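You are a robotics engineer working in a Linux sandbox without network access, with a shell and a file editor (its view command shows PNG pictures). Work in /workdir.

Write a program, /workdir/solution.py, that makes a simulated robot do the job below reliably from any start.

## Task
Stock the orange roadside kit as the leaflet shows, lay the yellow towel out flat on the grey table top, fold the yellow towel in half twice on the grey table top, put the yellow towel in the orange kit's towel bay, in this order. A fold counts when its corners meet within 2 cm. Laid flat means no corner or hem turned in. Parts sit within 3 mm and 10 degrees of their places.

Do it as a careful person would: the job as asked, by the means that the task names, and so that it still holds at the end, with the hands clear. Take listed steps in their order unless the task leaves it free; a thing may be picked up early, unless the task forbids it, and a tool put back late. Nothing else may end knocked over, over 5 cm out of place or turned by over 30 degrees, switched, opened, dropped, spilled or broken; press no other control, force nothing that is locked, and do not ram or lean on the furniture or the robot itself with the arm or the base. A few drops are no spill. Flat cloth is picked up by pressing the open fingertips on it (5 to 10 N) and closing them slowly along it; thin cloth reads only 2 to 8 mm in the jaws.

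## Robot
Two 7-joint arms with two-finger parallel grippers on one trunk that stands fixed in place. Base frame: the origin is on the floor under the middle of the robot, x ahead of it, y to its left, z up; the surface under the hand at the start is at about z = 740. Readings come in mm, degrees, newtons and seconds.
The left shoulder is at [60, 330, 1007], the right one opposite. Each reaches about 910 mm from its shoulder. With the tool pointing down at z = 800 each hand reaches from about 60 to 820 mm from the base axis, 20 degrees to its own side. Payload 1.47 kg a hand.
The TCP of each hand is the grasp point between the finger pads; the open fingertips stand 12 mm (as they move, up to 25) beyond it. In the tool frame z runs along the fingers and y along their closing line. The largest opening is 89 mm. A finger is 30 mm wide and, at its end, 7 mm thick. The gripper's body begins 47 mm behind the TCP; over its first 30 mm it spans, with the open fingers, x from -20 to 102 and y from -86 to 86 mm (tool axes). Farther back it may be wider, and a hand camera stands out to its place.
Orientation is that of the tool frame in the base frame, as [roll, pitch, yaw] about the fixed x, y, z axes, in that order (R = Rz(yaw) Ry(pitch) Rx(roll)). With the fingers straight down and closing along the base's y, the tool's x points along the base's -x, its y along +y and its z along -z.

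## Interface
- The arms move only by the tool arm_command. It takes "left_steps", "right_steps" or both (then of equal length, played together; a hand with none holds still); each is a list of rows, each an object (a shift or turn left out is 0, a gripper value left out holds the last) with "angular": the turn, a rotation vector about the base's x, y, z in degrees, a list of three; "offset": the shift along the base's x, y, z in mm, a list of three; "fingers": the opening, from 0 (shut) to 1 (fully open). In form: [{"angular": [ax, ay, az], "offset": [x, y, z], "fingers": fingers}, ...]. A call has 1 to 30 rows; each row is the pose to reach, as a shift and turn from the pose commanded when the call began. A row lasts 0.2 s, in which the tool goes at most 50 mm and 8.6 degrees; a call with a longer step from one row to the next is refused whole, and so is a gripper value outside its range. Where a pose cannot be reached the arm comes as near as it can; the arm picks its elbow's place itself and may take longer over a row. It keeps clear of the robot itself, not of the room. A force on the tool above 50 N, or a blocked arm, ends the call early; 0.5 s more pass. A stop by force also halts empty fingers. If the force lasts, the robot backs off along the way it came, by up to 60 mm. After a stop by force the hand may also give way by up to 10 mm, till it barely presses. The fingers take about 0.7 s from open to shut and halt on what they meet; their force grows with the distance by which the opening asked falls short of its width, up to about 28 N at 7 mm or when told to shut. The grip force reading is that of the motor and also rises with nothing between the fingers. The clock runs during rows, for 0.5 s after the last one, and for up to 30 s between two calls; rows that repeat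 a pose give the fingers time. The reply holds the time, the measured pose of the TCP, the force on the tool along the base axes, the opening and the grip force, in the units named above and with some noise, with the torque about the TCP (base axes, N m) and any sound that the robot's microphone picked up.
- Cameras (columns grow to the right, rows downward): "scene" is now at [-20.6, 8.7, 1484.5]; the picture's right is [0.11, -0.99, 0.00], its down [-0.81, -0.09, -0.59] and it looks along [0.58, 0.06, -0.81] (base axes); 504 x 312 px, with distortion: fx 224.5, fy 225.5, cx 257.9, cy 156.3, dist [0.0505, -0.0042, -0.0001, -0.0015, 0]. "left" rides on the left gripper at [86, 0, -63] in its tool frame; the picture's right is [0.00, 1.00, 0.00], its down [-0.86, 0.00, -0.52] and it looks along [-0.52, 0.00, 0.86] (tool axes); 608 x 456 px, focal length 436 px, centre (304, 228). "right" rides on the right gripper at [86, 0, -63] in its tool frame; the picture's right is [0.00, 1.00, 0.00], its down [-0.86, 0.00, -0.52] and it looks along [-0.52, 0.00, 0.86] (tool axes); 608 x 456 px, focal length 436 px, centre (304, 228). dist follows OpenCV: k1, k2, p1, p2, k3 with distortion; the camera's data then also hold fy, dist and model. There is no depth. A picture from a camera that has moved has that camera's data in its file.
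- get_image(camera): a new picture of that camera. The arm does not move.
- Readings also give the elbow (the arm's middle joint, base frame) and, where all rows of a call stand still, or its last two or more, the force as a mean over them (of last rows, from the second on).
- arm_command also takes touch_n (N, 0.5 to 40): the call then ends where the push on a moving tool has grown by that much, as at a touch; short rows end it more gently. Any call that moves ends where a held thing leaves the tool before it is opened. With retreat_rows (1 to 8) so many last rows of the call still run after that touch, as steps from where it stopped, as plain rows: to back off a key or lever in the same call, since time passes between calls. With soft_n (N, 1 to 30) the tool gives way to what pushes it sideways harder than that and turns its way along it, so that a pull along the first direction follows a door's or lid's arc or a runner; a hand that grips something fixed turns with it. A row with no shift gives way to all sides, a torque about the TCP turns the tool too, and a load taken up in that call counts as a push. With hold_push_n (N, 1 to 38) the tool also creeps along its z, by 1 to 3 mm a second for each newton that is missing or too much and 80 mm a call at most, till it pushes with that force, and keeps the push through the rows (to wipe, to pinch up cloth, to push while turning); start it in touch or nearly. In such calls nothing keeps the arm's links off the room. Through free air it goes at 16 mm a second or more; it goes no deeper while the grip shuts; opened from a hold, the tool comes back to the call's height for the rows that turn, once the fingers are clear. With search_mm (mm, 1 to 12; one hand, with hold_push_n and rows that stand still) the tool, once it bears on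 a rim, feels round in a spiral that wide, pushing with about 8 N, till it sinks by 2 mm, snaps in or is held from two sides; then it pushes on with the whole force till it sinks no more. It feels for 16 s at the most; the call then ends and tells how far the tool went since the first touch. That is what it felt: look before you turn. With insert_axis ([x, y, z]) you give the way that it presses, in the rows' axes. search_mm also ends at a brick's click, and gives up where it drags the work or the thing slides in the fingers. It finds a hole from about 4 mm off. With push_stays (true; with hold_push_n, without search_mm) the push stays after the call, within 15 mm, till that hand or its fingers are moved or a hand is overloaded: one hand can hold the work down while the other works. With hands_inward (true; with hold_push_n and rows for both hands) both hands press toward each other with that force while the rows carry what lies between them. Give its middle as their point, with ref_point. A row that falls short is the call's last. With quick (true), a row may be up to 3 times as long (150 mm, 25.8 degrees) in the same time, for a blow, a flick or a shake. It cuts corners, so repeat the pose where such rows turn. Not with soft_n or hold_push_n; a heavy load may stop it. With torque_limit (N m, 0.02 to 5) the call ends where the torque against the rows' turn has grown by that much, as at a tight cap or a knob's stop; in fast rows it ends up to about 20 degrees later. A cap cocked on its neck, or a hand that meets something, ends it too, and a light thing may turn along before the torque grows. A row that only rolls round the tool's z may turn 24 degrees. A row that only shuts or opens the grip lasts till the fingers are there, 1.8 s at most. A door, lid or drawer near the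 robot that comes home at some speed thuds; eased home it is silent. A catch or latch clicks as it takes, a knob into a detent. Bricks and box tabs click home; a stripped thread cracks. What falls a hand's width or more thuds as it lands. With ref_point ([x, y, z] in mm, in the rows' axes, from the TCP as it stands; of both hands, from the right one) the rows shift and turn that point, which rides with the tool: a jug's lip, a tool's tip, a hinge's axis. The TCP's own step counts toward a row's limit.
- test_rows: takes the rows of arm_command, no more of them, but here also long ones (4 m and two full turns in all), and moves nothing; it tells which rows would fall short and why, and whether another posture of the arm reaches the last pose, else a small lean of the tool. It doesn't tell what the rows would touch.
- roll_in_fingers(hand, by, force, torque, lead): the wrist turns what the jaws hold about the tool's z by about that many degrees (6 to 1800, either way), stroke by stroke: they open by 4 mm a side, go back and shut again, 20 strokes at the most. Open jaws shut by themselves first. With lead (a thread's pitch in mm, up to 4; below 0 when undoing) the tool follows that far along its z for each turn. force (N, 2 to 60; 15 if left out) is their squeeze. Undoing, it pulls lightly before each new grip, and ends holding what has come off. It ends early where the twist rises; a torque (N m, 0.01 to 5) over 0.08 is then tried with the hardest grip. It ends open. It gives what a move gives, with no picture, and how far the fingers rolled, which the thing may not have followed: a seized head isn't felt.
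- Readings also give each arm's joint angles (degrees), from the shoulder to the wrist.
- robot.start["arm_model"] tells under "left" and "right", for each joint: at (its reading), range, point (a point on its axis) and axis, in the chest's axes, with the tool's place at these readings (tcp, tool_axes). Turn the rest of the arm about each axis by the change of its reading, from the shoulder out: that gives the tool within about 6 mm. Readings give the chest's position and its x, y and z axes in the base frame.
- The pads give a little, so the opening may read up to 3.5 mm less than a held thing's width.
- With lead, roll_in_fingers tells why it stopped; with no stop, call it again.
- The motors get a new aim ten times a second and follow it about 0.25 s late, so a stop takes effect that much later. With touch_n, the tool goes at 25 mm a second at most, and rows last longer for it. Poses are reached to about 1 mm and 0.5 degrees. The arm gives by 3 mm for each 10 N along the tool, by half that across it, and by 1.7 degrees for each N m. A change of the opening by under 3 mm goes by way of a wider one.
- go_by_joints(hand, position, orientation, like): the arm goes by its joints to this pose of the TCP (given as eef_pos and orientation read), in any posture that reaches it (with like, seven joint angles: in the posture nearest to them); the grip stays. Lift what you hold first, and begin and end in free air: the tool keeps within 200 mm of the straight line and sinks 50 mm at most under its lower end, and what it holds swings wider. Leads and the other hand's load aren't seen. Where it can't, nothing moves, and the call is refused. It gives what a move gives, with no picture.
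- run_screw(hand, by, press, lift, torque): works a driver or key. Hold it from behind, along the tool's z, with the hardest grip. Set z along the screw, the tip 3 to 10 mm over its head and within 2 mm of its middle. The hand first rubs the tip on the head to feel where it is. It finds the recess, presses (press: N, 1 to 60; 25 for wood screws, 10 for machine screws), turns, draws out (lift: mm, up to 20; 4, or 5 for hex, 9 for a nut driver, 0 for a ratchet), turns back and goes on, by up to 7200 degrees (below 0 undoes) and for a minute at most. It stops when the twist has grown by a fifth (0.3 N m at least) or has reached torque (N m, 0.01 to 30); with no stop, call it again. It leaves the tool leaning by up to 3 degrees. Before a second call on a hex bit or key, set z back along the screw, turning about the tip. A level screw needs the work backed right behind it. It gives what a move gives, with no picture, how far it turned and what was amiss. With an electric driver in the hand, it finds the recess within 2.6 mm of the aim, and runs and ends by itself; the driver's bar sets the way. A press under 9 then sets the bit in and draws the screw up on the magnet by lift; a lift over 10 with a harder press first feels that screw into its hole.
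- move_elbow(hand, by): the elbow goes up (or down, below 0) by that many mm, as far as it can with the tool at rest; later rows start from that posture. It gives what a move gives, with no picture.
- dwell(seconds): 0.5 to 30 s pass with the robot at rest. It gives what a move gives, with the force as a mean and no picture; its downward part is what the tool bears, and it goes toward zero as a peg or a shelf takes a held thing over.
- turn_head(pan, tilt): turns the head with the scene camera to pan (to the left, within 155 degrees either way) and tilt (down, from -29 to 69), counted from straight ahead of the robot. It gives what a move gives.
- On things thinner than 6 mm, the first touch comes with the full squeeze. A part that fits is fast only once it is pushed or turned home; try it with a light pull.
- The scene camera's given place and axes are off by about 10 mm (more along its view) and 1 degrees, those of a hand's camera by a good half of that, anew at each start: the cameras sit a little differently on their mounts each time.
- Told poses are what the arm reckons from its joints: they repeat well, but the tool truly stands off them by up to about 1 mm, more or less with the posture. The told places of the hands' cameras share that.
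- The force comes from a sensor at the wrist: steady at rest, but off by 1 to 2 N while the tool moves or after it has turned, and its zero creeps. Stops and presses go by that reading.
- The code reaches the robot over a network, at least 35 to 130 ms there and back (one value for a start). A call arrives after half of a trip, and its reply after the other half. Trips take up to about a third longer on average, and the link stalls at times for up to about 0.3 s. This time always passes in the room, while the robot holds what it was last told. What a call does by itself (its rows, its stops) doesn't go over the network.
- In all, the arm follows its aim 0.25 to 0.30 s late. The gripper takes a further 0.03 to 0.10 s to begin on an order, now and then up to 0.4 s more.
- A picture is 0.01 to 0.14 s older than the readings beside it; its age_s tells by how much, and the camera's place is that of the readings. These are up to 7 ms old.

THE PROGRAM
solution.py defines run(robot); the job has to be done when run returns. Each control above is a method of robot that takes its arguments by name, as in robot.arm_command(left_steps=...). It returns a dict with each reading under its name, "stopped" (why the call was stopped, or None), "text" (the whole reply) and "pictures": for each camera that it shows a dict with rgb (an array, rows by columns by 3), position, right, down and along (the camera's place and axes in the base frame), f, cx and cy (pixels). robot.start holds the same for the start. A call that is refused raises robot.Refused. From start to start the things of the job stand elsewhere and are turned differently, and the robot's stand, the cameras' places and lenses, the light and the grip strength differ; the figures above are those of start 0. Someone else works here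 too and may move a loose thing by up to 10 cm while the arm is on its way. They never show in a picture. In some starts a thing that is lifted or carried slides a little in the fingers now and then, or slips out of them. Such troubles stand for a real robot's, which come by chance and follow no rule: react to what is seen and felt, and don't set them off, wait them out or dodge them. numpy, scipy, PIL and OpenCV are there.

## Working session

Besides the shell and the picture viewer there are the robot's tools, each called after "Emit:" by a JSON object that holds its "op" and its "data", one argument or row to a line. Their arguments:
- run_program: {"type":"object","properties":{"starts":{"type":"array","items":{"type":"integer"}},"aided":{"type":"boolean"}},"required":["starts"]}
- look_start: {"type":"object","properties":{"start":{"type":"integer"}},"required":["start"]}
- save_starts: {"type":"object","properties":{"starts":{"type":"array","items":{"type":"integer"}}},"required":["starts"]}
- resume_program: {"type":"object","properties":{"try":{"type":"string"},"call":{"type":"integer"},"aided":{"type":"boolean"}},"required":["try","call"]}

Start 0 reads:
time_s: 0.0
left_eef_pos: [464.5, 279.1, 1050.3]
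left_orientation: [-180.0, 0.0, -180.0]
left_contact_force: [0.0, 0.0, 0.0]
left_moment: [0.0, 0.0, 0.0]
left_width: 88.8
left_gripper_force: 0.1
left_joint angles: [70.6, -25.4, -52.1, 117.0, -20.1, 79.9, -155.0]
left_elbow: [67.2, 434.9, 1285.0]
right_eef_pos: [447.1, -122.3, 1046.5]
right_orientation: [-180.0, 0.2, -179.7]
right_contact_force: [0.0, 0.0, 0.0]
right_moment: [0.0, 0.0, 0.0]
right_width: 88.8
right_gripper_force: 0.1
right_joint angles: [42.8, -8.2, -13.5, 112.5, -2.1, 75.3, -150.3]
right_elbow: [75.0, -333.0, 1303.9]
chest position: [0.1, -0.1, 1007.0]
chest axes: [[1.0, 0.0, 0.0], [0.0, 1.0, 0.0], [0.0, 0.0, 1.0]]
head pan, tilt: [6.1, 54.1]
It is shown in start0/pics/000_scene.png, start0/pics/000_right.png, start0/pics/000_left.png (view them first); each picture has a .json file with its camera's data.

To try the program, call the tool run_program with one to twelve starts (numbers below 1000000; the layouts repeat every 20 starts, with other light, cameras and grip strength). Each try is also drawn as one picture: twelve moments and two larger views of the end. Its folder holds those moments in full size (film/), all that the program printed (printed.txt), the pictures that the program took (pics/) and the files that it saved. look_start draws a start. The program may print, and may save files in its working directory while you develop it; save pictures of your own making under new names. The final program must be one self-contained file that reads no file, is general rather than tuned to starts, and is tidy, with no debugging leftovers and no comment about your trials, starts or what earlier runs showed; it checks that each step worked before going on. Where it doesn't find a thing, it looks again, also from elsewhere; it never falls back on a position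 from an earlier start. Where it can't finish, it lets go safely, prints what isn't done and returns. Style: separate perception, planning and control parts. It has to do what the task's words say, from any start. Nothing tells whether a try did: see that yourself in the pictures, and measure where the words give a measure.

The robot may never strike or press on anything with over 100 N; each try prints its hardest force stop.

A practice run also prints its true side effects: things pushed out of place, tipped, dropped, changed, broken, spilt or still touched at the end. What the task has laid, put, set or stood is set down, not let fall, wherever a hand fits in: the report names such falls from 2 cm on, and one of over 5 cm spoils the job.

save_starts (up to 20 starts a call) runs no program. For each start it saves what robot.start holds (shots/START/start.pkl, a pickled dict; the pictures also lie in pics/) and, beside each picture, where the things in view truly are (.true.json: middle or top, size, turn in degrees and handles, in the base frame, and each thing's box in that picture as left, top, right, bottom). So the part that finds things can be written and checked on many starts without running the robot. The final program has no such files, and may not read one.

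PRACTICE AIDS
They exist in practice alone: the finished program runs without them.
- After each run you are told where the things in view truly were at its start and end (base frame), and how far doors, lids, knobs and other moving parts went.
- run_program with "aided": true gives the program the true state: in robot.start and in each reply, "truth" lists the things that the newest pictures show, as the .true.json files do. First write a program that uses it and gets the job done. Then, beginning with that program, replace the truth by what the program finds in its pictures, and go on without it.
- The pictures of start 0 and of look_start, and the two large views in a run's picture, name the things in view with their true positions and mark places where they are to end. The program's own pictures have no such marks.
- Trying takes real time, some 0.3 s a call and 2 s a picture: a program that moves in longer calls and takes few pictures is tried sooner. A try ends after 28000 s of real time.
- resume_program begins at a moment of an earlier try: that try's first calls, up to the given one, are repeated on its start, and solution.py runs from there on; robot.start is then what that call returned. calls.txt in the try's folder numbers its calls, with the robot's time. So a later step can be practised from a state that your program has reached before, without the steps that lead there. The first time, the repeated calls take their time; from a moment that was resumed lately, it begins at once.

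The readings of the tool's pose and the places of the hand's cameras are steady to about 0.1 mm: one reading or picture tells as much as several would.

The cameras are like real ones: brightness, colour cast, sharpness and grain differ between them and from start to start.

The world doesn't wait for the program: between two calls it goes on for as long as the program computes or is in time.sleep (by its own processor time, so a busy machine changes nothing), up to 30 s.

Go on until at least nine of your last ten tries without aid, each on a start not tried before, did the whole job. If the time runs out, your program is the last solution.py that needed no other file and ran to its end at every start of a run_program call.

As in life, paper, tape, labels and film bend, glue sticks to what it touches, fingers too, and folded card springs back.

```bash
cd /workdir; ls -laR . | head -50; cat start0/pics/*.json; nproc; free -g; python3 -c "import cv2, numpy, scipy, sys; print(cv2.__version__, numpy.__version__, scipy.__version__, sys.version)"; pip list 2>/dev/null
```

```text
.:
total 16
drwxr-xr-x  4 agent agent 4096 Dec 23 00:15 .
drwxr-xr-x 22 root  root  4096 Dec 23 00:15 ..
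drwxr-xr-x  2 agent agent 4096 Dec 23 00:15 pics
drwxr-xr-x  3 agent agent 4096 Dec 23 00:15 start0

./pics:
total 8
drwxr-xr-x 2 agent agent 4096 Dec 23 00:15 .
drwxr-xr-x 4 agent agent 4096 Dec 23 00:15 ..

./start0:
total 12
drwxr-xr-x 3 agent agent 4096 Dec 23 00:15 .
drwxr-xr-x 4 agent agent 4096 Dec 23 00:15 ..
drwxr-xr-x 2 agent agent 4096 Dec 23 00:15 pics

./start0/pics:
total 1032
drwxr-xr-x 2 agent agent   4096 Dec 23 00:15 .
drwxr-xr-x 3 agent agent   4096 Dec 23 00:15 ..
-rw-r--r-- 1 agent agent    190 Jan  1  1970 000_left.json
-rw-r--r-- 1 agent agent 389993 Jan  1  1970 000_left.png
-rw-r--r-- 1 agent agent    194 Jan  1  1970 000_right.json
-rw-r--r-- 1 agent agent 380467 Jan  1  1970 000_right.png
-rw-r--r-- 1 agent agent    274 Jan  1  1970 000_scene.json
-rw-r--r-- 1 agent agent 258435 Jan  1  1970 000_scene.png
{"position": [378.2, 278.9, 1113.6], "right": [-0.0003, 1.0, -0.0013], "down": [0.856, 0.001, 0.517], "along": [0.517, -0.0009, -0.856], "f": 436.1, "cx": 304.0, "cy": 228.0, "age_s": 0.115}{"position": [360.0, -122.5, 1108.5], "right": [-0.0059, 1.0, -0.0017], "down": [0.8543, 0.006, 0.5199], "along": [0.5199, 0.0016, -0.8543], "f": 436.1, "cx": 304.0, "cy": 228.0, "age_s": 0.126}{"position": [-20.6, 8.7, 1484.5], "right": [0.1064, -0.9943, 0.0], "down": [-0.8055, -0.0862, -0.5863], "along": [0.5829, 0.0624, -0.8101], "f": 224.5, "cx": 257.9, "cy": 156.3, "fy": 225.5, "dist": [0.0505, -0.0042, -0.0001, -0.0015, 0], "model": "radial", "age_s": 0.121}2
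               total        used        free      shared  buff/cache   available
Mem:               3           0           3           0           0           3
Swap:              0           0           0
4.12.0 2.3.5 1.16.1 3.13.15 (main, Aug  5 2026, 12:25:43) [GCC 15.3.0]
```

View /workdir/start0/pics/000_scene.png

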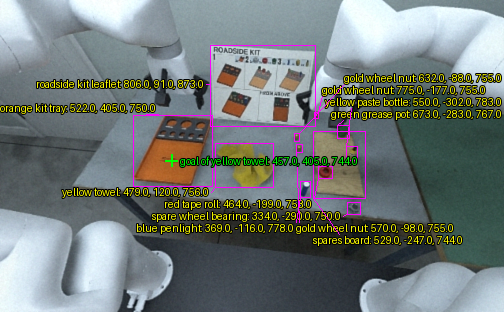

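View /workdir/start0/pics/000_right.png

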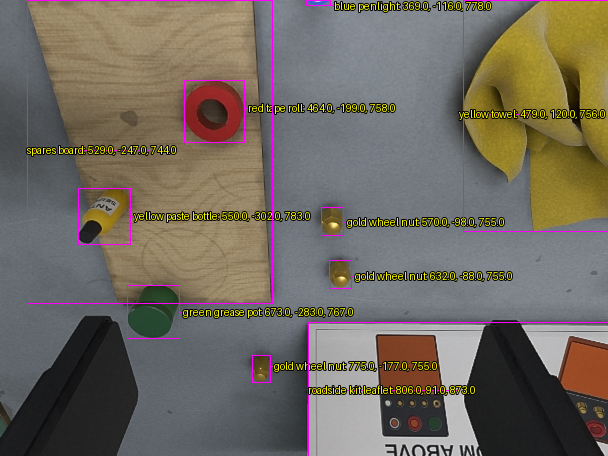

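View /workdir/start0/pics/000_left.png

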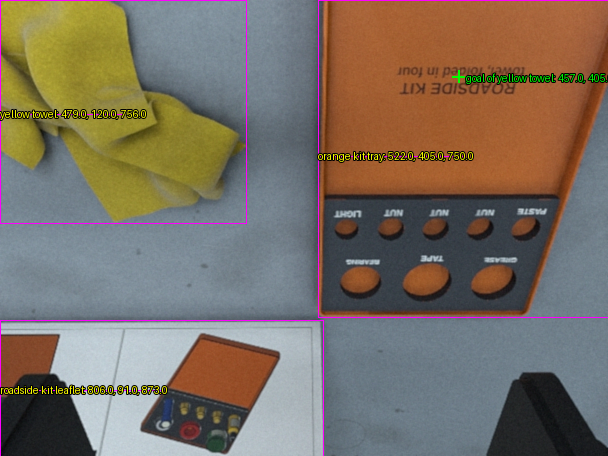

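Emit:
{"op": "save_starts", "data": {
  "starts": [0,1,2,3,4,5,6,7,8,9,10,11,12,13,14,15,16,17,18,19]
}}

```text
shots/0: start.pkl, pics/000_scene.true.json, pics/000_right.true.json, pics/000_left.true.json
shots/1: start.pkl, pics/000_scene.true.json, pics/000_right.true.json, pics/000_left.true.json
shots/2: start.pkl, pics/000_scene.true.json, pics/000_right.true.json, pics/000_left.true.json
shots/3: start.pkl, pics/000_scene.true.json, pics/000_right.true.json, pics/000_left.true.json
shots/4: start.pkl, pics/000_scene.true.json, pics/000_right.true.json, pics/000_left.true.json
shots/5: start.pkl, pics/000_scene.true.json, pics/000_right.true.json, pics/000_left.true.json
shots/6: start.pkl, pics/000_scene.true.json, pics/000_right.true.json, pics/000_left.true.json
shots/7: start.pkl, pics/000_scene.true.json, pics/000_right.true.json, pics/000_left.true.json
shots/8: start.pkl, pics/000_scene.true.json, pics/000_right.true.json, pics/000_left.true.json
shots/9: start.pkl, pics/000_scene.true.json, pics/000_right.true.json, pics/000_left.true.json
shots/10: start.pkl, pics/000_scene.true.json, pics/000_right.true.json, pics/000_left.true.json
shots/11: start.pkl, pics/000_scene.true.json, pics/000_right.true.json, pics/000_left.true.json
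shots/12: start.pkl, pics/000_scene.true.json, pics/000_right.true.json, pics/000_left.true.json
shots/13: start.pkl, pics/000_scene.true.json, pics/000_right.true.json, pics/000_left.true.json
shots/14: start.pkl, pics/000_scene.true.json, pics/000_right.true.json, pics/000_left.true.json
shots/15: start.pkl, pics/000_scene.true.json, pics/000_right.true.json, pics/000_left.true.json
shots/16: start.pkl, pics/000_scene.true.json, pics/000_right.true.json, pics/000_left.true.json
shots/17: start.pkl, pics/000_scene.true.json, pics/000_right.true.json, pics/000_left.true.json
shots/18: start.pkl, pics/000_scene.true.json, pics/000_right.true.json, pics/000_left.true.json
shots/19: start.pkl, pics/000_scene.true.json, pics/000_right.true.json, pics/000_left.true.json
```

```bash
cd /workdir; ls shots/0/pics; cat shots/0/pics/000_scene.true.json; python3 -c "
import pickle
d=pickle.load(open('shots/0/start.pkl','rb'))
for k,v in d.items():
    if k=='pictures':
        for c,p in v.items(): print(c,{a:(b if a!='rgb' else b.shape) for a,b in p.items()})
    else: print(k,repr(v))
"
python3 -c "
import cv2,numpy as np
for j in range(2):
    ims=[]
    for i in range(j*10,j*10+10):
        im=cv2.imread(f'shots/{i}/pics/000_scene.png'); cv2.putText(im,str(i),(5,20),0,0.7,(0,0,255),2); ims.append(im)
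    ims+= [np.zeros_like(ims[0])]*2
    cv2.imwrite(f'/tmp/m{j}.png',np.vstack([np.hstack(ims[k:k+3]) for k in range(0,12,3)]))
"
```

```text
000_left.json
000_left.png
000_left.true.json
000_right.json
000_right.png
000_right.true.json
000_scene.json
000_scene.png
000_scene.true.json
{"time_s": 0.0, "things": [{"name": "green grease pot", "centre": [673.0, -283.0, 767.0], "size": [44.0, 44.0, 37.0], "yaw": 30.0, "tilt": 0, "foot_top_z": [749.0, 786.0], "box": [337, 125, 349, 138]}, {"name": "red tape roll", "centre": [464.0, -199.0, 758.0], "size": [46.0, 46.0, 19.0], "yaw": 11.0, "tilt": 0, "foot_top_z": [749.0, 768.0], "box": [318, 166, 332, 178]}, {"name": "spare wheel bearing", "centre": [334.0, -290.0, 750.0], "size": [39.0, 39.0, 20.0], "yaw": -174.0, "tilt": 0, "foot_top_z": [740.0, 760.0], "box": [347, 202, 360, 214]}, {"name": "yellow paste bottle", "centre": [550.0, -302.0, 783.0], "size": [24.0, 24.0, 68.0], "yaw": -95.0, "tilt": 0, "foot_top_z": [749.0, 817.0], "box": [346, 146, 357, 160]}, {"name": "gold wheel nut", "centre": [775.0, -177.0, 755.0], "size": [22.0, 21.0, 31.0], "yaw": 112.0, "tilt": 0, "foot_top_z": [740.0, 771.0], "box": [314, 112, 318, 118]}, {"name": "gold wheel nut", "centre": [632.0, -88.0, 755.0], "size": [22.0, 21.0, 31.0], "yaw": 89.0, "tilt": 0, "foot_top_z": [740.0, 771.0], "box": [294, 133, 299, 141]}, {"name": "gold wheel nut", "centre": [570.0, -98.0, 755.0], "size": [22.0, 21.0, 31.0], "yaw": -173.0, "tilt": 0, "foot_top_z": [740.0, 771.0], "box": [296, 144, 302, 152]}, {"name": "blue penlight", "centre": [369.0, -116.0, 778.0], "size": [23.0, 23.0, 76.0], "yaw": -95.0, "tilt": 0, "foot_top_z": [740.0, 816.0], "box": [300, 181, 310, 197]}, {"name": "yellow towel", "centre": [479.0, 120.0, 756.0], "corners": [[372.0, 111.0, 741.0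], [441.0, 4.0, 768.0], [587.0, 104.0, 741.0], [511.0, 234.0, 741.0]], "top_z": 799.0, "own_corners": [[511.0, 234.0, 741.0], [587.0, 104.0, 741.0], [525.0, 56.0, 760.0], [407.0, 116.0, 743.0]], "lies_open": 0.35, "box": [215, 143, 273, 187]}, {"name": "grey table top", "top": [670.0, 95.0, 740.0], "size": [1240.0, 700.0], "yaw": -90.0}, {"name": "orange kit's towel bay", "top": [457.0, 405.0, 744.0], "size": [204.0, 196.0], "yaw": -90.0}, {"name": "spares board", "centre": [529.0, -247.0, 744.0], "size": [170.0, 300.0, 9.0], "yaw": -89.0, "tilt": 0, "foot_top_z": [740.0, 749.0], "box": [313, 131, 365, 198]}, {"name": "orange kit tray", "centre": [522.0, 405.0, 750.0], "size": [216.0, 336.0, 20.0], "yaw": -90.0, "tilt": 0, "foot_top_z": [740.0, 760.0], "box": [133, 115, 212, 186]}, {"name": "roadside kit leaflet", "centre": [806.0, 91.0, 873.0], "size": [420.0, 193.0, 265.0], "yaw": -90.0, "tilt": 0, "foot_top_z": [740.0, 1005.0], "box": [210, 45, 315, 126]}]}stopped None
text 'time_s: 0.0\nleft_eef_pos: [464.5, 279.1, 1050.3]\nleft_orientation: [-180.0, 0.0, -180.0]\nleft_contact_force: [0.0, 0.0, 0.0]\nleft_moment: [0.0, 0.0, 0.0]\nleft_width: 88.8\nleft_gripper_force: 0.1\nleft_joint angles: [70.6, -25.4, -52.1, 117.0, -20.1, 79.9, -155.0]\nleft_elbow: [67.2, 434.9, 1285.0]\nright_eef_pos: [447.1, -122.3, 1046.5]\nright_orientation: [-180.0, 0.2, -179.7]\nright_contact_force: [0.0, 0.0, 0.0]\nright_moment: [0.0, 0.0, 0.0]\nright_width: 88.8\nright_gripper_force: 0.1\nright_joint angles: [42.8, -8.2, -13.5, 112.5, -2.1, 75.3, -150.3]\nright_elbow: [75.0, -333.0, 1303.9]\nchest position: [0.1, -0.1, 1007.0]\nchest axes: [[1.0, 0.0, 0.0], [0.0, 1.0, 0.0], [0.0, 0.0, 1.0]]\nhead pan, tilt: [6.1, 54.1]'
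time_s 0.0
left_eef_pos [464.5, 279.1, 1050.3]
left_orientation [-180.0, 0.0, -180.0]
left_contact_force [0.0, 0.0, 0.0]
left_moment [0.0, 0.0, 0.0]
left_width 88.8
left_gripper_force 0.1
left_joint angles [70.6, -25.4, -52.1, 117.0, -20.1, 79.9, -155.0]
left_elbow [67.2, 434.9, 1285.0]
right_eef_pos [447.1, -122.3, 1046.5]
right_orientation [-180.0, 0.2, -179.7]
right_contact_force [0.0, 0.0, 0.0]
right_moment [0.0, 0.0, 0.0]
right_width 88.8
right_gripper_force 0.1
right_joint angles [42.8, -8.2, -13.5, 112.5, -2.1, 75.3, -150.3]
right_elbow [75.0, -333.0, 1303.9]
chest position [0.1, -0.1, 1007.0]
chest axes [[1.0, 0.0, 0.0], [0.0, 1.0, 0.0], [0.0, 0.0, 1.0]]
head pan, tilt [6.1, 54.1]
scene {'position': array([ -20.6,    8.7, 1484.5]), 'right': array([ 0.1064, -0.9943,  0.    ]), 'down': array([-0.8055, -0.0862, -0.5863]), 'along': array([ 0.5829,  0.0624, -0.8101]), 'f': 224.5, 'cx': 257.9, 'cy': 156.3, 'fy': 225.5, 'dist': array([ 0.0505, -0.0042, -0.0001, -0.0015,  0.    ]), 'model': 'radial', 'age_s': 0.121, 'rgb': (312, 504, 3)}
right {'position': array([ 360. , -122.5, 1108.5]), 'right': array([-0.0059,  1.    , -0.0017]), 'down': array([0.8543, 0.006 , 0.5199]), 'along': array([ 0.5199,  0.0016, -0.8543]), 'f': 436.1, 'cx': 304.0, 'cy': 228.0, 'age_s': 0.126, 'rgb': (456, 608, 3)}
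left {'position': array([ 378.2,  278.9, 1113.6]), 'right': array([-3.0e-04,  1.0e+00, -1.3e-03]), 'down': array([0.856, 0.001, 0.517]), 'along': array([ 0.517 , -0.0009, -0.856 ]), 'f': 436.1, 'cx': 304.0, 'cy': 228.0, 'age_s': 0.115, 'rgb': (456, 608, 3)}
arm_model {'left': {'at': [70.56, -25.42, -52.12, 117.01, -20.11, 79.87, -155.05], 'range': [[-175.0, 175.0], [-116.0, 118.0], [-175.0, 175.0], [-3.0, 181.0], [-175.0, 175.0], [-95.0, 178.0], [-175.0, 175.0]], 'point': [[60.0, 330.0, 0.0], [60.0, 330.0, 0.0], [18.2, 448.6, 264.6], [66.9, 434.9, 278.5], [395.4, 311.3, 290.0], [395.4, 311.3, 290.0], [464.3, 279.2, 193.1]], 'axis': [[0.0, 0.0, -1.0], [0.943, 0.3327, 0.0], [0.1428, -0.4048, -0.9032], [0.3418, 0.8766, -0.3388], [-0.8924, 0.4157, 0.1754], [0.4222, 0.9065, -0.0003], [-0.0003, 0.0005, 1.0]], 'slides': [False, False, False, False, False, False, False], 'tcp': [464.4, 279.1, 43.3], 'tool_axes': [[-1.0, 0.0004, -0.0003], [0.0004, 1.0, -0.0005], [0.0003, -0.0005, -1.0]]}, 'right': {'at': [42.84, -8.16, -13.53, 112.52, -2.12, 75.27, -150.28], 'range': [[-175.0, 175.0], [-116.0, 118.0], [-175.0, 175.0], [-3.0, 181.0], [-175.0, 175.0], [-95.0, 178.0], [-175.0, 175.0]], 'point': [[60.0, -330.0, 0.0], [60.0, -330.0, 0.0], [29.5, -358.3, 290.0], [74.9, -332.9, 297.3], [380.3, -160.0, 286.1], [380.3, -160.0, 286.1], [446.5, -122.1, 189.3]], 'axis': [[0.0, 0.0, 1.0], [-0.68, 0.7332, 0.0], [-0.1041, -0.0965, 0.9899], [-0.4914, 0.8703, 0.0332], [0.8386, 0.4831, -0.2516], [-0.4998, 0.8662, -0.0026], [0.0037, -0.0008, -1.0]], 'slides': [False, False, False, False, False, False, False], 'tcp': [447.1, -122.3, 39.5], 'tool_axes': [[-1.0, -0.0047, -0.0037], [-0.0047, 1.0, -0.0009], [0.0037, -0.0008, -1.0]]}}
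```

View /tmp/m0.png

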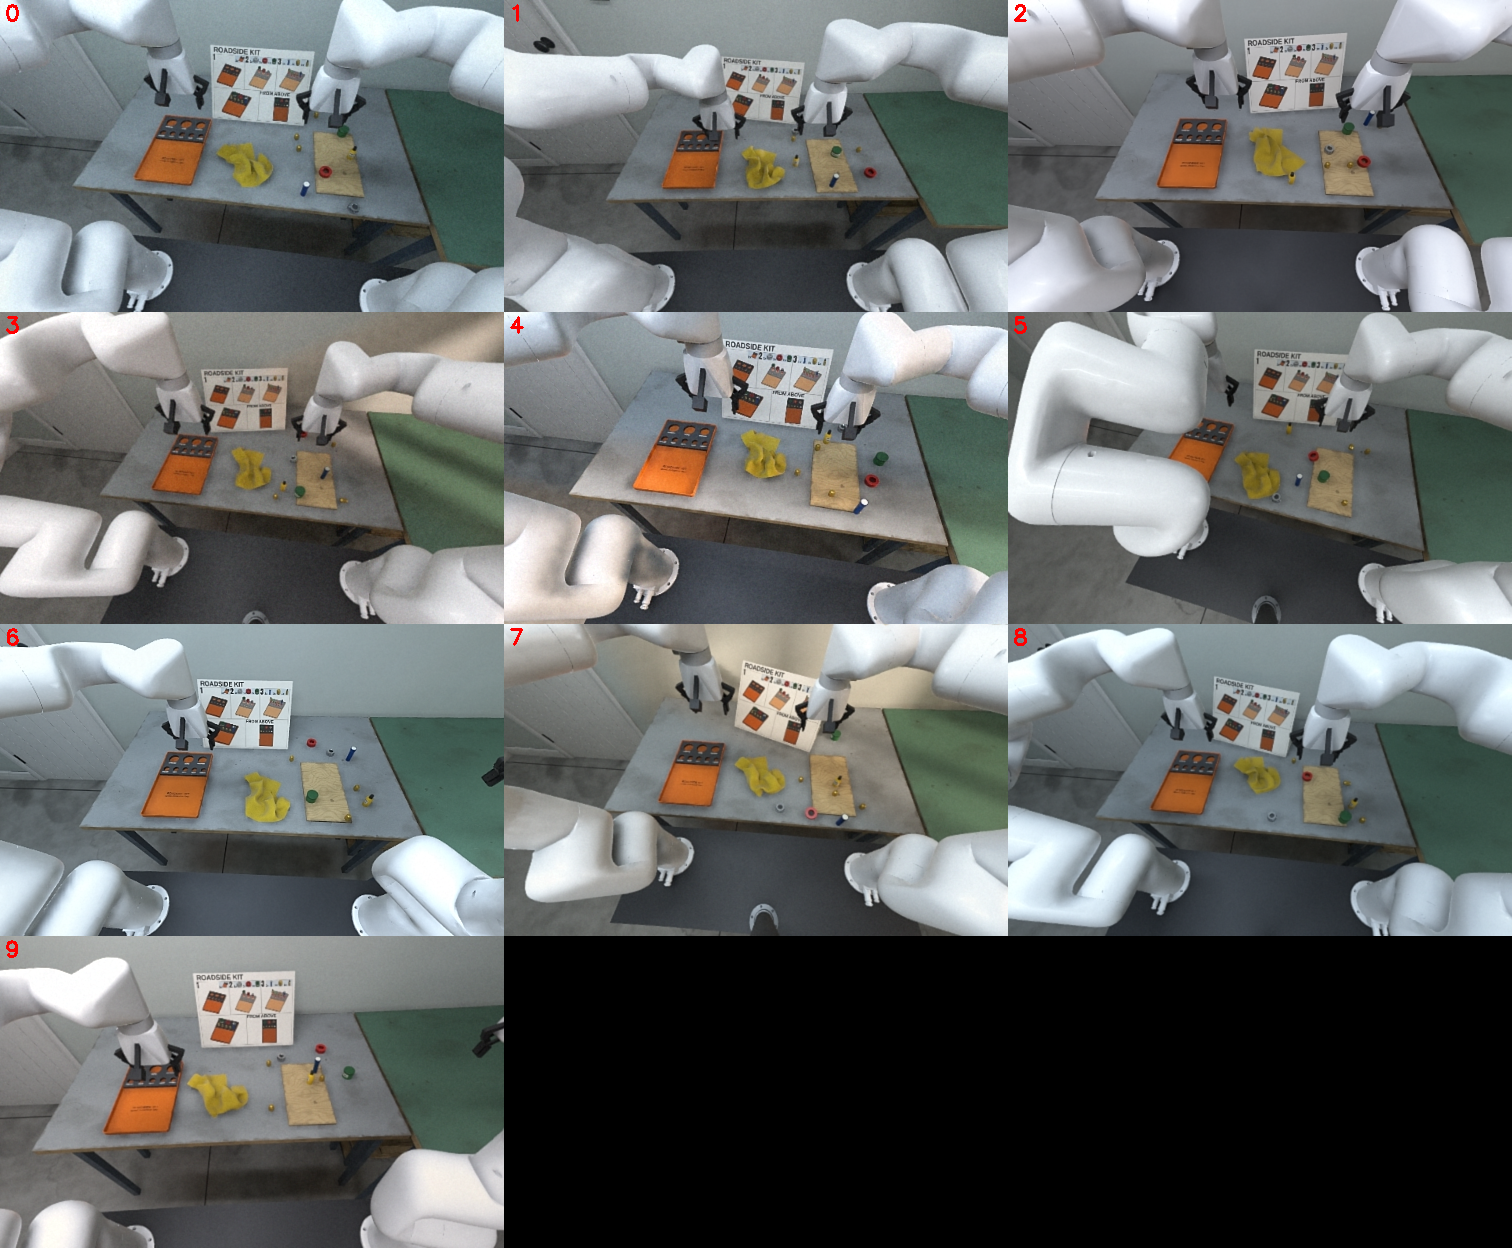

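View /tmp/m1.png

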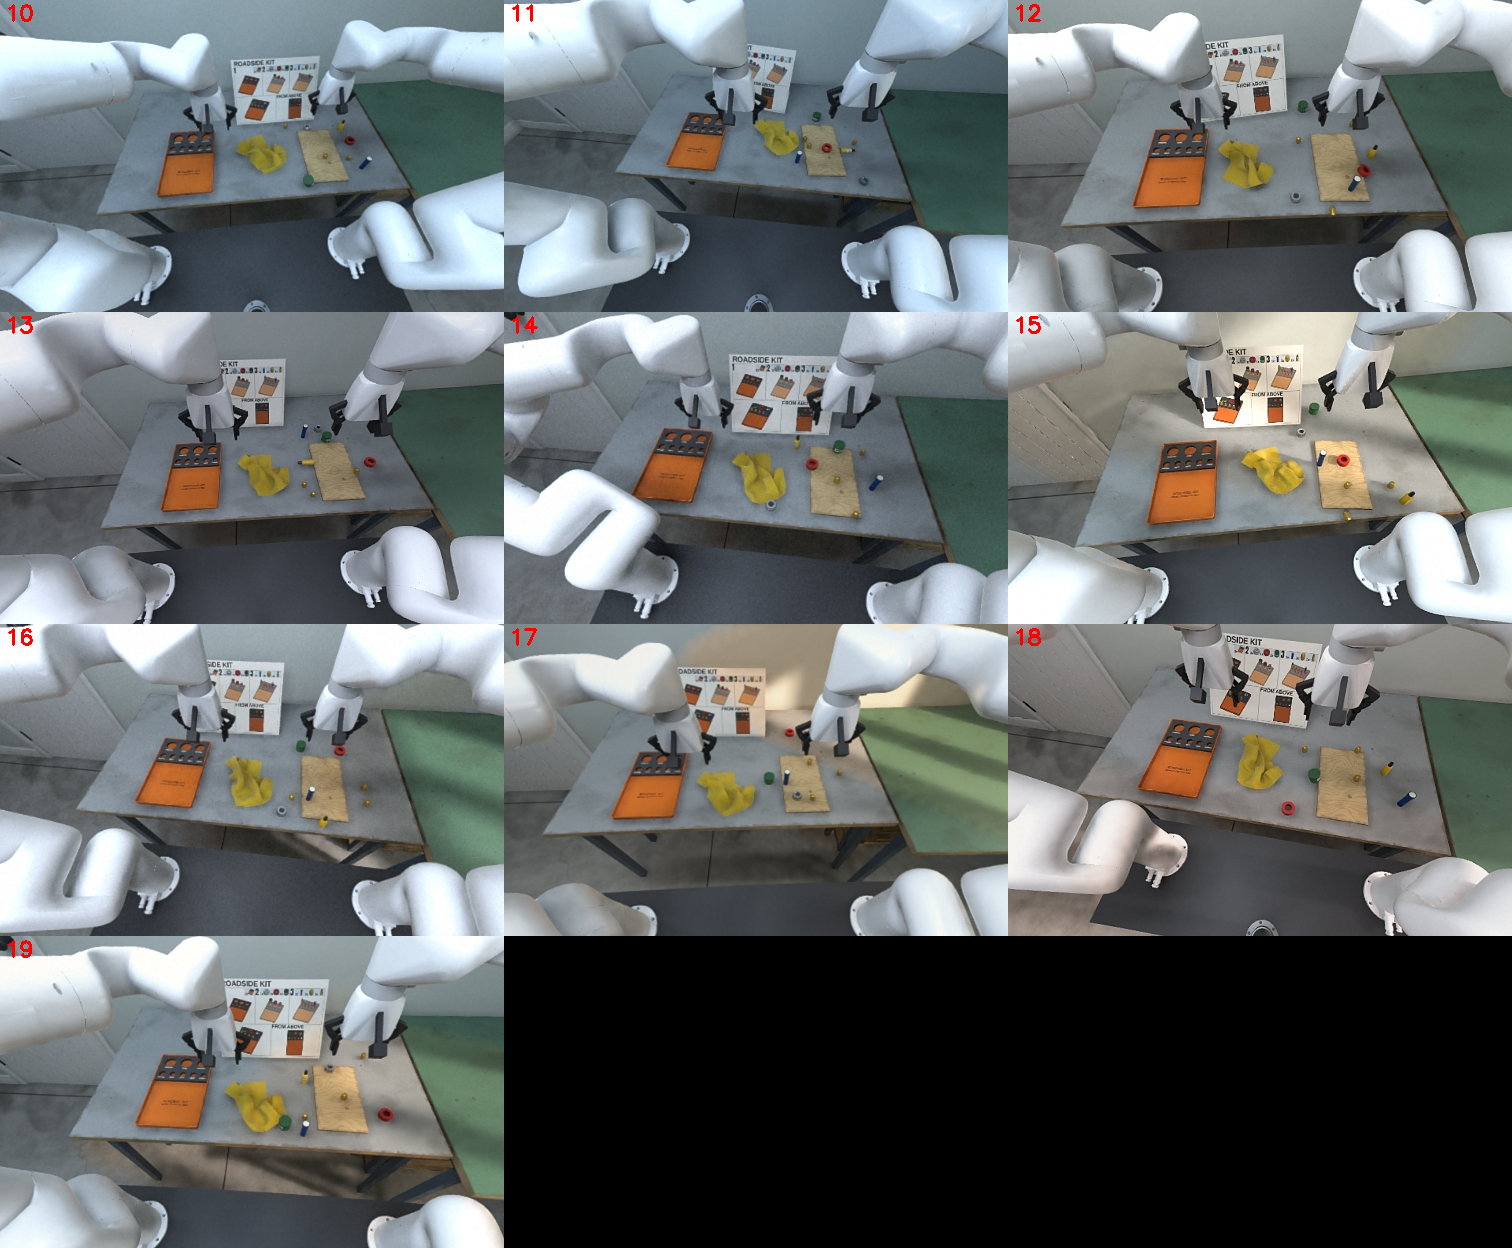

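```bash
cd /workdir; cat > /tmp/t.py <<'E'
import json,pickle
for i in range(20):
    th={}
    for c in ['scene','left','right']:
        for t in json.load(open(f'shots/{i}/pics/000_{c}.true.json'))['things']:
            th[(t['name'],tuple(t.get('centre',t.get('top'))))]=t
    d=pickle.load(open(f'shots/{i}/start.pkl','rb'))
    print('==',i,d['left_eef_pos'],d['left_orientation'],d['right_eef_pos'],d['right_orientation'],d['chest position'])
    s=''
    for k,t in sorted(th.items()):
        n=t['name'].split()[-1]
        if n=='towel': continue
        s+=f"{n}{[int(x) for x in k[1]]}"+(f"y{int(t['yaw'])}" if n in('top','tray','board','leaflet') else '')+(f" TILT{t['tilt']}" if t.get('tilt') else '')+' '
    print(s.replace(', ',','))
E
python3 /tmp/t.py
```

```text
== 0 [464.5, 279.1, 1050.3] [-180.0, 0.0, -180.0] [447.1, -122.3, 1046.5] [-180.0, 0.2, -179.7] [0.1, -0.1, 1007.0]
penlight[369,-116,778] nut[570,-98,755] nut[632,-88,755] nut[775,-177,755] pot[673,-283,767] top[670,95,740]y-90 tray[522,405,750]y-90 bay[457,405,744] roll[464,-199,758] leaflet[806,91,873]y-90 bearing[334,-290,750] board[529,-247,744]y-89 bottle[550,-302,783] 
== 1 [475.1, 129.8, 990.8] [-179.8, 0.0, -179.9] [427.8, -175.0, 1055.8] [180.0, 0.0, -180.0] [-0.0, 0.2, 1007.0]
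penlight[409,-297,787] nut[432,-64,755] nut[602,-467,755] nut[679,-165,755] pot[578,-351,767] top[720,-5,740]y-90 tray[572,305,750]y-90 bay[507,305,744] roll[473,-478,749] bearing[736,-181,750] board[529,-314,744]y-89 bottle[526,-158,774] 
== 2 [443.0, 133.8, 1041.5] [-180.0, 0.0, -180.0] [391.6, -247.3, 1045.3] [-180.0, 0.0, -180.0] [-0.0, 0.0, 1006.8]
penlight[639,-426,778] nut[407,-224,764] nut[410,-311,764] nut[621,-482,755] pot[588,-332,767] top[620,-5,740]y-90 tray[472,305,750]y-90 bay[407,305,744] roll[429,-367,758] bearing[484,-242,759] board[443,-294,744]y-91 bottle[344,-83,774] 
== 3 [380.5, 263.9, 1070.9] [-180.0, -0.1, -179.9] [443.5, -131.4, 1014.6] [180.0, 0.0, -179.9] [-0.0, -0.0, 1007.1]
penlight[458,-239,787] nut[333,-30,755] nut[354,-320,750] TILT93 nut[669,-310,755] pot[360,-131,767] top[620,95,740]y-90 tray[472,405,750]y-90 bay[407,405,744] roll[735,-154,749] bearing[548,-105,755] TILT16 board[460,-205,744]y-90 bottle[380,-61,774] 
== 4 [420.4, 194.2, 1068.4] [-180.0, 0.0, -179.9] [443.2, -133.5, 1004.8] [180.0, 0.0, -179.9] [-0.2, 0.0, 1006.9]
penlight[327,-260,787] nut[377,-178,764] nut[452,-56,755] nut[575,-128,764] pot[556,-366,758] top[620,95,740]y-90 tray[472,405,750]y-90 bay[407,405,744] roll[458,-326,749] leaflet[792,79,873]y-91 bearing[707,-234,750] board[478,-196,744]y-92 bottle[620,-164,783] 
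== 5 [435.4, 309.4, 1046.2] [-180.0, 0.0, -179.9] [453.8, -87.6, 1014.4] [180.0, 0.0, -179.9] [0.0, -0.1, 1007.1]
penlight[349,-17,778] nut[305,-207,764] nut[584,-294,755] nut[597,-225,750] TILT93 pot[397,-115,767] top[570,145,740]y-90 tray[422,455,750]y-90 bay[357,455,744] roll[497,-63,757] TILT20 leaflet[785,76,873]y-83 bearing[264,55,750] board[410,-155,744]y-90 bottle[618,74,774] 
== 6 [486.9, 221.0, 1005.4] [-180.0, 0.2, -179.9] [346.3, -610.6, 1043.7] [180.0, 0.0, -180.0] [0.2, 0.1, 1006.9]
penlight[690,-398,778] nut[371,-321,764] nut[516,-391,755] nut[675,-130,755] pot[456,-196,767] top[670,45,740]y-90 tray[522,355,750]y-90 bay[457,355,744] roll[792,-237,749] leaflet[841,95,873]y-89 bearing[727,-320,750] bottle[445,-412,774] 
== 7 [460.1, 216.0, 1065.5] [-180.0, 0.0, -180.0] [442.8, -133.9, 1032.0] [-180.0, 0.0, 180.0] [-0.2, -0.0, 1007.0]
penlight[227,-268,778] nut[302,-368,755] nut[348,-263,764] nut[410,-125,755] pot[681,-303,758] top[570,45,740]y-90 tray[422,355,750]y-90 bay[357,355,744] roll[255,-162,755] TILT15 leaflet[738,-8,873]y-110 bearing[270,-37,750] board[410,-255,744]y-90 bottle[397,-273,783] 
== 8 [453.7, 281.9, 1041.4] [-179.9, 0.0, -179.9] [375.6, -109.8, 1071.6] [180.0, 0.0, 180.0] [0.1, 0.0, 1006.9]
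penlight[766,-191,778] nut[340,-352,755] nut[520,-320,750] TILT93 nut[630,-75,755] pot[339,-279,767] top[620,95,740]y-90 tray[472,405,750]y-90 bay[407,405,744] roll[535,-138,758] leaflet[799,148,873]y-104 bearing[321,10,750] board[460,-205,744]y-90 bottle[405,-321,774] 
== 9 [453.8, 260.6, 997.6] [180.0, 0.0, 180.0] [456.0, -660.8, 1025.3] [179.9, 0.0, 179.9] [-0.0, -0.0, 1007.1]
penlight[657,-257,787] nut[481,-64,755] nut[609,-275,764] nut[711,-69,755] pot[637,-389,758] top[720,95,740]y-90 tray[572,405,750]y-90 bay[507,405,744] roll[796,-310,749] bearing[750,-127,750] bottle[600,-226,783] 
== 10 [450.8, 104.9, 981.9] [-180.0, 0.0, -180.0] [500.9, -317.7, 980.6] [-180.0, 0.1, -179.9] [0.0, -0.0, 1007.0]
penlight[371,-519,778] nut[419,-475,755] nut[431,-364,764] nut[641,-217,755] pot[312,-256,764] TILT19 top[620,-55,740]y-90 tray[472,255,750]y-90 bay[407,255,744] roll[522,-519,749] leaflet[781,-172,873]y-89 bearing[620,-326,756] TILT20 board[460,-355,744]y-90 bottle[604,-496,774] 
== 11 [375.1, 112.4, 1071.5] [-180.0, 0.0, -179.9] [409.0, -216.5, 1085.6] [-180.0, 0.0, -180.0] [0.0, -0.0, 1007.0]
penlight[444,-119,778] nut[526,-174,764] nut[566,-156,764] nut[577,-397,755] pot[728,-222,758] top[670,45,740]y-90 tray[522,355,750]y-90 bay[457,355,744] roll[525,-259,758] bearing[372,-404,750] board[531,-237,744]y-85 bottle[527,-357,752] TILT90 
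== 12 [444.0, 131.3, 997.2] [180.0, 0.0, -180.0] [403.2, -227.1, 1045.3] [180.0, 0.0, -180.0] [0.1, -0.1, 1007.2]
penlight[344,-327,787] nut[266,-248,750] TILT93 nut[567,-169,755] nut[646,-406,755] pot[751,-209,758] top[620,-5,740]y-90 tray[472,305,750]y-90 bay[407,305,744] roll[413,-391,757] TILT23 leaflet[807,82,873]y-81 bearing[321,-131,750] board[452,-303,744]y-91 bottle[486,-438,774] 
== 13 [380.1, 92.9, 1074.7] [179.9, 0.1, -180.0] [369.6, -279.9, 1086.3] [-180.0, 0.2, 180.0] [0.0, -0.1, 1007.0]
penlight[661,-255,778] nut[337,-235,755] nut[383,-208,755] nut[430,-438,764] pot[636,-362,758] top[620,-55,740]y-90 tray[472,255,750]y-90 bay[407,255,744] roll[482,-519,749] bearing[704,-338,750] board[460,-355,744]y-90 bottle[498,-236,752] TILT90 
== 14 [481.5, 232.2, 976.2] [-180.0, 0.1, -179.9] [442.6, -134.7, 1054.1] [-180.0, 0.0, -179.9] [0.1, -0.2, 1007.0]
penlight[434,-344,778] nut[313,-265,764] nut[444,-215,764] nut[591,-329,755] pot[599,-232,767] top[620,95,740]y-90 tray[472,405,750]y-90 bay[407,405,744] roll[508,-126,758] leaflet[766,14,873]y-87 bearing[324,18,751] TILT2 board[460,-205,744]y-90 bottle[602,-64,774] 
== 15 [455.3, 81.9, 1048.1] [180.0, 0.0, -179.9] [390.8, -247.1, 1082.9] [180.0, 0.0, -179.9] [-0.1, -0.0, 1007.0]
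penlight[432,-247,787] nut[218,-292,750] TILT93 nut[317,-477,755] nut[327,-320,764] pot[728,-286,758] top[570,-55,740]y-90 tray[422,255,750]y-90 bay[357,255,744] roll[436,-338,758] leaflet[762,-8,873]y-93 bearing[600,-206,750] board[397,-319,744]y-97 bottle[257,-499,774] 
== 16 [416.8, 201.0, 1029.7] [-180.0, 0.0, 180.0] [440.5, -143.6, 1033.9] [-180.0, 0.0, 180.0] [0.1, -0.1, 1007.0]
penlight[389,-146,787] nut[386,-81,755] nut[391,-366,755] nut[464,-368,755] pot[653,-117,758] top[620,95,740]y-90 tray[472,405,750]y-90 bay[407,405,744] roll[651,-293,749] leaflet[815,201,873]y-87 bearing[325,-44,750] board[460,-205,744]y-90 bottle[291,-193,774] 
== 17 [429.0, 174.7, 1026.7] [180.0, 0.0, -179.9] [419.3, -196.2, 1065.6] [-180.0, 0.1, -180.0] [-0.0, 0.0, 1006.9]
penlight[545,-134,787] nut[463,-230,764] nut[594,-370,755] nut[651,-250,764] pot[568,-66,758] top[720,95,740]y-90 tray[572,405,750]y-90 bay[507,405,744] roll[868,-187,749] bearing[478,-172,759] board[560,-205,744]y-90 bottle[800,-249,774] 
== 18 [414.1, 206.5, 1063.5] [180.0, 0.0, -180.0] [384.5, -76.3, 1080.8] [179.9, 0.1, 179.9] [0.1, 0.1, 1006.9]
penlight[358,-404,778] nut[423,-253,764] nut[529,-57,755] nut[553,-259,764] pot[408,-102,763] TILT15 top[570,95,740]y-90 tray[422,405,750]y-90 bay[357,405,744] roll[271,-23,749] leaflet[746,155,873]y-91 bearing[704,-180,750] board[410,-205,744]y-90 bottle[478,-357,774] 
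== 19 [439.2, 145.7, 1017.1] [180.0, 0.0, -180.0] [420.3, -193.4, 1082.7] [-179.9, 0.0, -180.0] [0.0, 0.1, 1006.9]
penlight[357,-116,778] nut[418,-125,755] nut[507,-272,764] nut[729,-386,755] pot[387,-54,759] top[670,45,740]y-90 tray[522,355,750]y-90 bay[457,355,744] roll[447,-409,749] leaflet[807,9,873]y-88 bearing[649,-236,759] board[523,-254,744]y-90 bottle[586,-131,774] 
```

```bash
cd /workdir; mkdir -p dev; cat > dev/base0.py <<'E'
import numpy as np, cv2, pickle, time, math
from scipy.spatial.transform import Rotation as Rot
def Rz(a): return Rot.from_euler('z',a,degrees=True).as_matrix()
def Ry(a): return Rot.from_euler('y',a,degrees=True).as_matrix()
def Rx(a): return Rot.from_euler('x',a,degrees=True).as_matrix()
DOWN=np.diag([-1.,1,-1])
class B:
    def __init__(s,robot):
        s.r=robot; s.last=robot.start; s.n=0
    def pose(s,h):
        return np.array(s.last[h+'_eef_pos'],float), Rot.from_euler('xyz',s.last[h+'_orientation'],degrees=True).as_matrix()
    def cmd(s,**k):
        s.last=s.r.arm_command(**k); return s.last
    def move(s,speed=45,fingers=None,opts={},**tg):
        d={}
        n=1
        for h,(p,R) in tg.items():
            p0,R0=s.pose(h); dp=np.array(p,float)-p0; rv=Rot.from_matrix(R@R0.T).as_rotvec(degrees=True)
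            d[h]=(dp,rv); n=max(n,int(np.ceil(np.linalg.norm(dp)/speed)),int(np.ceil(np.linalg.norm(rv)/8.3)))
        n=min(n,30)
        k={h+'_steps':[dict(offset=(dp*i/n).tolist(),angular=(rv*i/n).tolist(),**({} if fingers is None else {'fingers':fingers})) for i in range(1,n+1)] for h,(dp,rv) in d.items()}
        r=s.cmd(**k,**opts)
        print('move',{h:(np.round(tg[h][0]).tolist(),r[h+'_eef_pos'],r[h+'_orientation'],r[h+'_joint angles'],r[h+'_contact_force'],r[h+'_width']) for h in tg},r['stopped'],r['time_s'])
        return r
    def pic(s,c,name):
        r=s.r.get_image(camera=c); pickle.dump(r,open(name+'.pkl','wb')); return r
E
cat dev/base0.py > solution.py; cat >> solution.py <<'E'
def run(robot):
    b=B(robot)
    print([x for x in dir(robot) if not x.startswith('_')])
    t=time.time()
    r=b.move(left=([560,91,1050],Ry(-25)@DOWN),right=([400,-300,1000],DOWN))
    print(time.time()-t, r['text'], list(r.keys()), list(r['pictures'].keys()))
    r=b.pic('left','leaf'); print(r['text'],list(r.keys()))
    b.move(left=([690,10,900],Ry(-25)@DOWN)); b.pic('left','leaf1')
    b.move(left=([690,190,900],Ry(-25)@DOWN)); b.pic('left','leaf2')
    b.move(left=([720,10,1020],Ry(-25)@DOWN)); b.pic('left','leaf3')
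    b.move(left=([720,170,1020],Ry(-25)@DOWN)); b.pic('left','leaf4')
    b.move(left=([580,405,900],DOWN)); b.pic('left','tray')
    b.move(left=([560,405,1000],Ry(31)@DOWN)); b.pic('left','tray2')
    b.move(right=([550,-230,1050],Ry(31)@DOWN)); b.pic('right','parts')
    print(robot.test_rows(right_steps=[dict(offset=[100,700,-250])]))
E
```

```text
(no output)
```

Emit:
{"op": "run_program", "data": {
  "starts": [0],
  "aided": true
}}

```text
start 0: the program ran to its end; ended at 18 s after 17 calls; force stops 0; side effects: none; picture: runs/002_start0/film.png
truly, at the start (base frame, mm): green grease pot middle [673.0, -283.0, 767.0], turned 30.0 degrees; red tape roll middle [464.0, -199.0, 758.0], turned 11.0 degrees; spare wheel bearing middle [334.0, -290.0, 750.0], turned -174.0 degrees; yellow paste bottle middle [550.0, -302.0, 783.0], turned -95.0 degrees; gold wheel nut middle [775.0, -177.0, 755.0], turned 112.0 degrees; gold wheel nut middle [632.0, -88.0, 755.0], turned 89.0 degrees; gold wheel nut middle [570.0, -98.0, 755.0], turned -173.0 degrees; blue penlight middle [369.0, -116.0, 778.0], turned -95.0 degrees; yellow towel middle [479.0, 120.0, 756.0], its own corners [[511.0, 234.0, 741.0], [587.0, 104.0, 741.0], [525.0, 56.0, 760.0], [407.0, 116.0, 743.0]], 35% lying open; grey table top top [670.0, 95.0, 740.0], turned -90.0 degrees; orange kit's towel bay top [457.0, 405.0, 744.0], turned -90.0 degrees; spares board middle [529.0, -247.0, 744.0], turned -89.0 degrees; orange kit tray middle [522.0, 405.0, 750.0], turned -90.0 degrees; roadside kit leaflet middle [806.0, 91.0, 873.0], turned -90.0 degrees
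truly, at the end (base frame, mm): green grease pot middle [673.0, -283.0, 767.0], turned 30.0 degrees; red tape roll middle [464.0, -199.0, 758.0], turned 11.0 degrees; spare wheel bearing middle [334.0, -290.0, 750.0], turned -174.0 degrees; yellow paste bottle middle [550.0, -302.0, 783.0], turned -95.0 degrees; gold wheel nut middle [775.0, -177.0, 755.0], turned 112.0 degrees; gold wheel nut middle [632.0, -88.0, 755.0], turned 89.0 degrees; gold wheel nut middle [570.0, -98.0, 755.0], turned -173.0 degrees; blue penlight middle [369.0, -116.0, 778.0], turned -95.0 degrees; yellow towel middle [479.0, 120.0, 756.0], its own corners [[511.0, 234.0, 741.0], [587.0, 104.0, 741.0], [525.0, 56.0, 760.0], [407.0, 116.0, 743.0]], 35% lying open; grey table top top [670.0, 95.0, 740.0], turned -90.0 degrees; orange kit's towel bay top [457.0, 405.0, 744.0], turned -90.0 degrees; orange kit tray middle [522.0, 405.0, 750.0], turned -90.0 degrees; spares board middle [529.0, -247.0, 744.0], turned -89.0 degrees; roadside kit leaflet middle [806.0, 91.0, 873.0], turned -90.0 degrees
0.3], 88.8)} None 17.6
{'stopped': None, 'text': 'right hand would fall short: row 1 (row 1: the arm is stretched; short by 639.0 mm and 0.0 degrees; no clear posture reaches the last pose from here)', 'right hand would fall short': 'row 1 (row 1: the arm is stretched; short by 639.0 mm and 0.0 degrees; no clear posture reaches the last pose from here)', 'truth': [{'name': 'green grease pot', 'centre': [673.0, -283.0, 767.0], 'size': [44.0, 44.0, 37.0], 'yaw': 30.0, 'tilt': 0, 'foot_top_z': [749.0, 786.0]}, {'name': 'red tape roll', 'centre': [464.0, -199.0, 758.0], 'size': [46.0, 46.0, 19.0], 'yaw': 11.0, 'tilt': 0, 'foot_top_z': [749.0, 768.0]}, {'name': 'spare wheel bearing', 'centre': [334.0,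 -290.0, 750.0], 'size': [39.0, 39.0, 20.0], 'yaw': -174.0, 'tilt': 0, 'foot_top_z': [740.0, 760.0]}, {'name': 'yellow paste bottle', 'centre': [550.0, -302.0, 783.0], 'size': [24.0, 24.0, 68.0], 'yaw': -95.0, 'tilt': 0, 'foot_top_z': [749.0, 817.0]}, {'name': 'gold wheel nut', 'centre': [775.0, -177.0, 755.0], 'size': [22.0, 21.0, 31.0], 'yaw': 112.0, 'tilt': 0, 'foot_top_z': [740.0, 771.0]}, {'name': 'gold wheel nut', 'centre': [632.0, -88.0, 755.0], 'size': [22.0, 21.0, 31.0], 'yaw': 89.0, 'tilt': 0, 'foot_top_z': [740.0, 771.0]}, {'name': 'gold wheel nut', 'centre': [570.0, -98.0, 755.0], 'size': [22.0, 21.0, 31.0], 'yaw': -173.0, 'tilt': 0, 'foot_top_z': [740.0, 771.0]}, {'name': 'blue penlight', 'centre': [369.0, -116.0, 778.0], 'size': [23.0, 23.0, 76.0], 'yaw': -95.0, 'tilt': 0, 'foot_top_z': [740.0, 816.0]}, {'name': 'yellow towel', 'centre': [479.0, 120.0, 756.0], 'corners': [[372.0, 111.0, 741.0], [441.0, 4.0, 768.0], [587.0, 104.0, 741.0], [511.0, 234.0, 741.0]], 'top_z': 799.0, 'own_corners': [[511.0, 234.0, 741.0], [587.0, 104.0, 741.0], [525.0, 56.0, 760.0], [407.0, 116.0, 743.0]], 'lies_open': 0.35}, {'name': 'grey table top', 'top': [670.0, 95.0, 740.0], 'size': [1240.0, 700.0], 'yaw': -90.0}, {'name': "orange kit's towel bay", 'top': [457.0, 405.0, 744.0], 'size': [204.0, 196.0], 'yaw': -90.0}, {'name': 'orange kit tray', 'centre': [522.0, 405.0, 750.0], 'size': [216.0, 336.0, 20.0], 'yaw': -90.0, 'tilt': 0, 'foot_top_z': [740.0, 760.0]}, {'name': 'spares board', 'centre': [529.0, -247.0, 744.0], 'size': [170.0, 300.0, 9.0], 'yaw': -89.0, 'tilt': 0, 'foot_top_z': [740.0, 749.0]}, {'name': 'roadside kit leaflet', 'centre': [806.0, 91.0, 873.0], 'size': [420.0, 193.0, 265.0], 'yaw': -90.0, 'tilt': 0, 'foot_top_z': [740.0, 1005.0]}], 'pictures': {}}
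```

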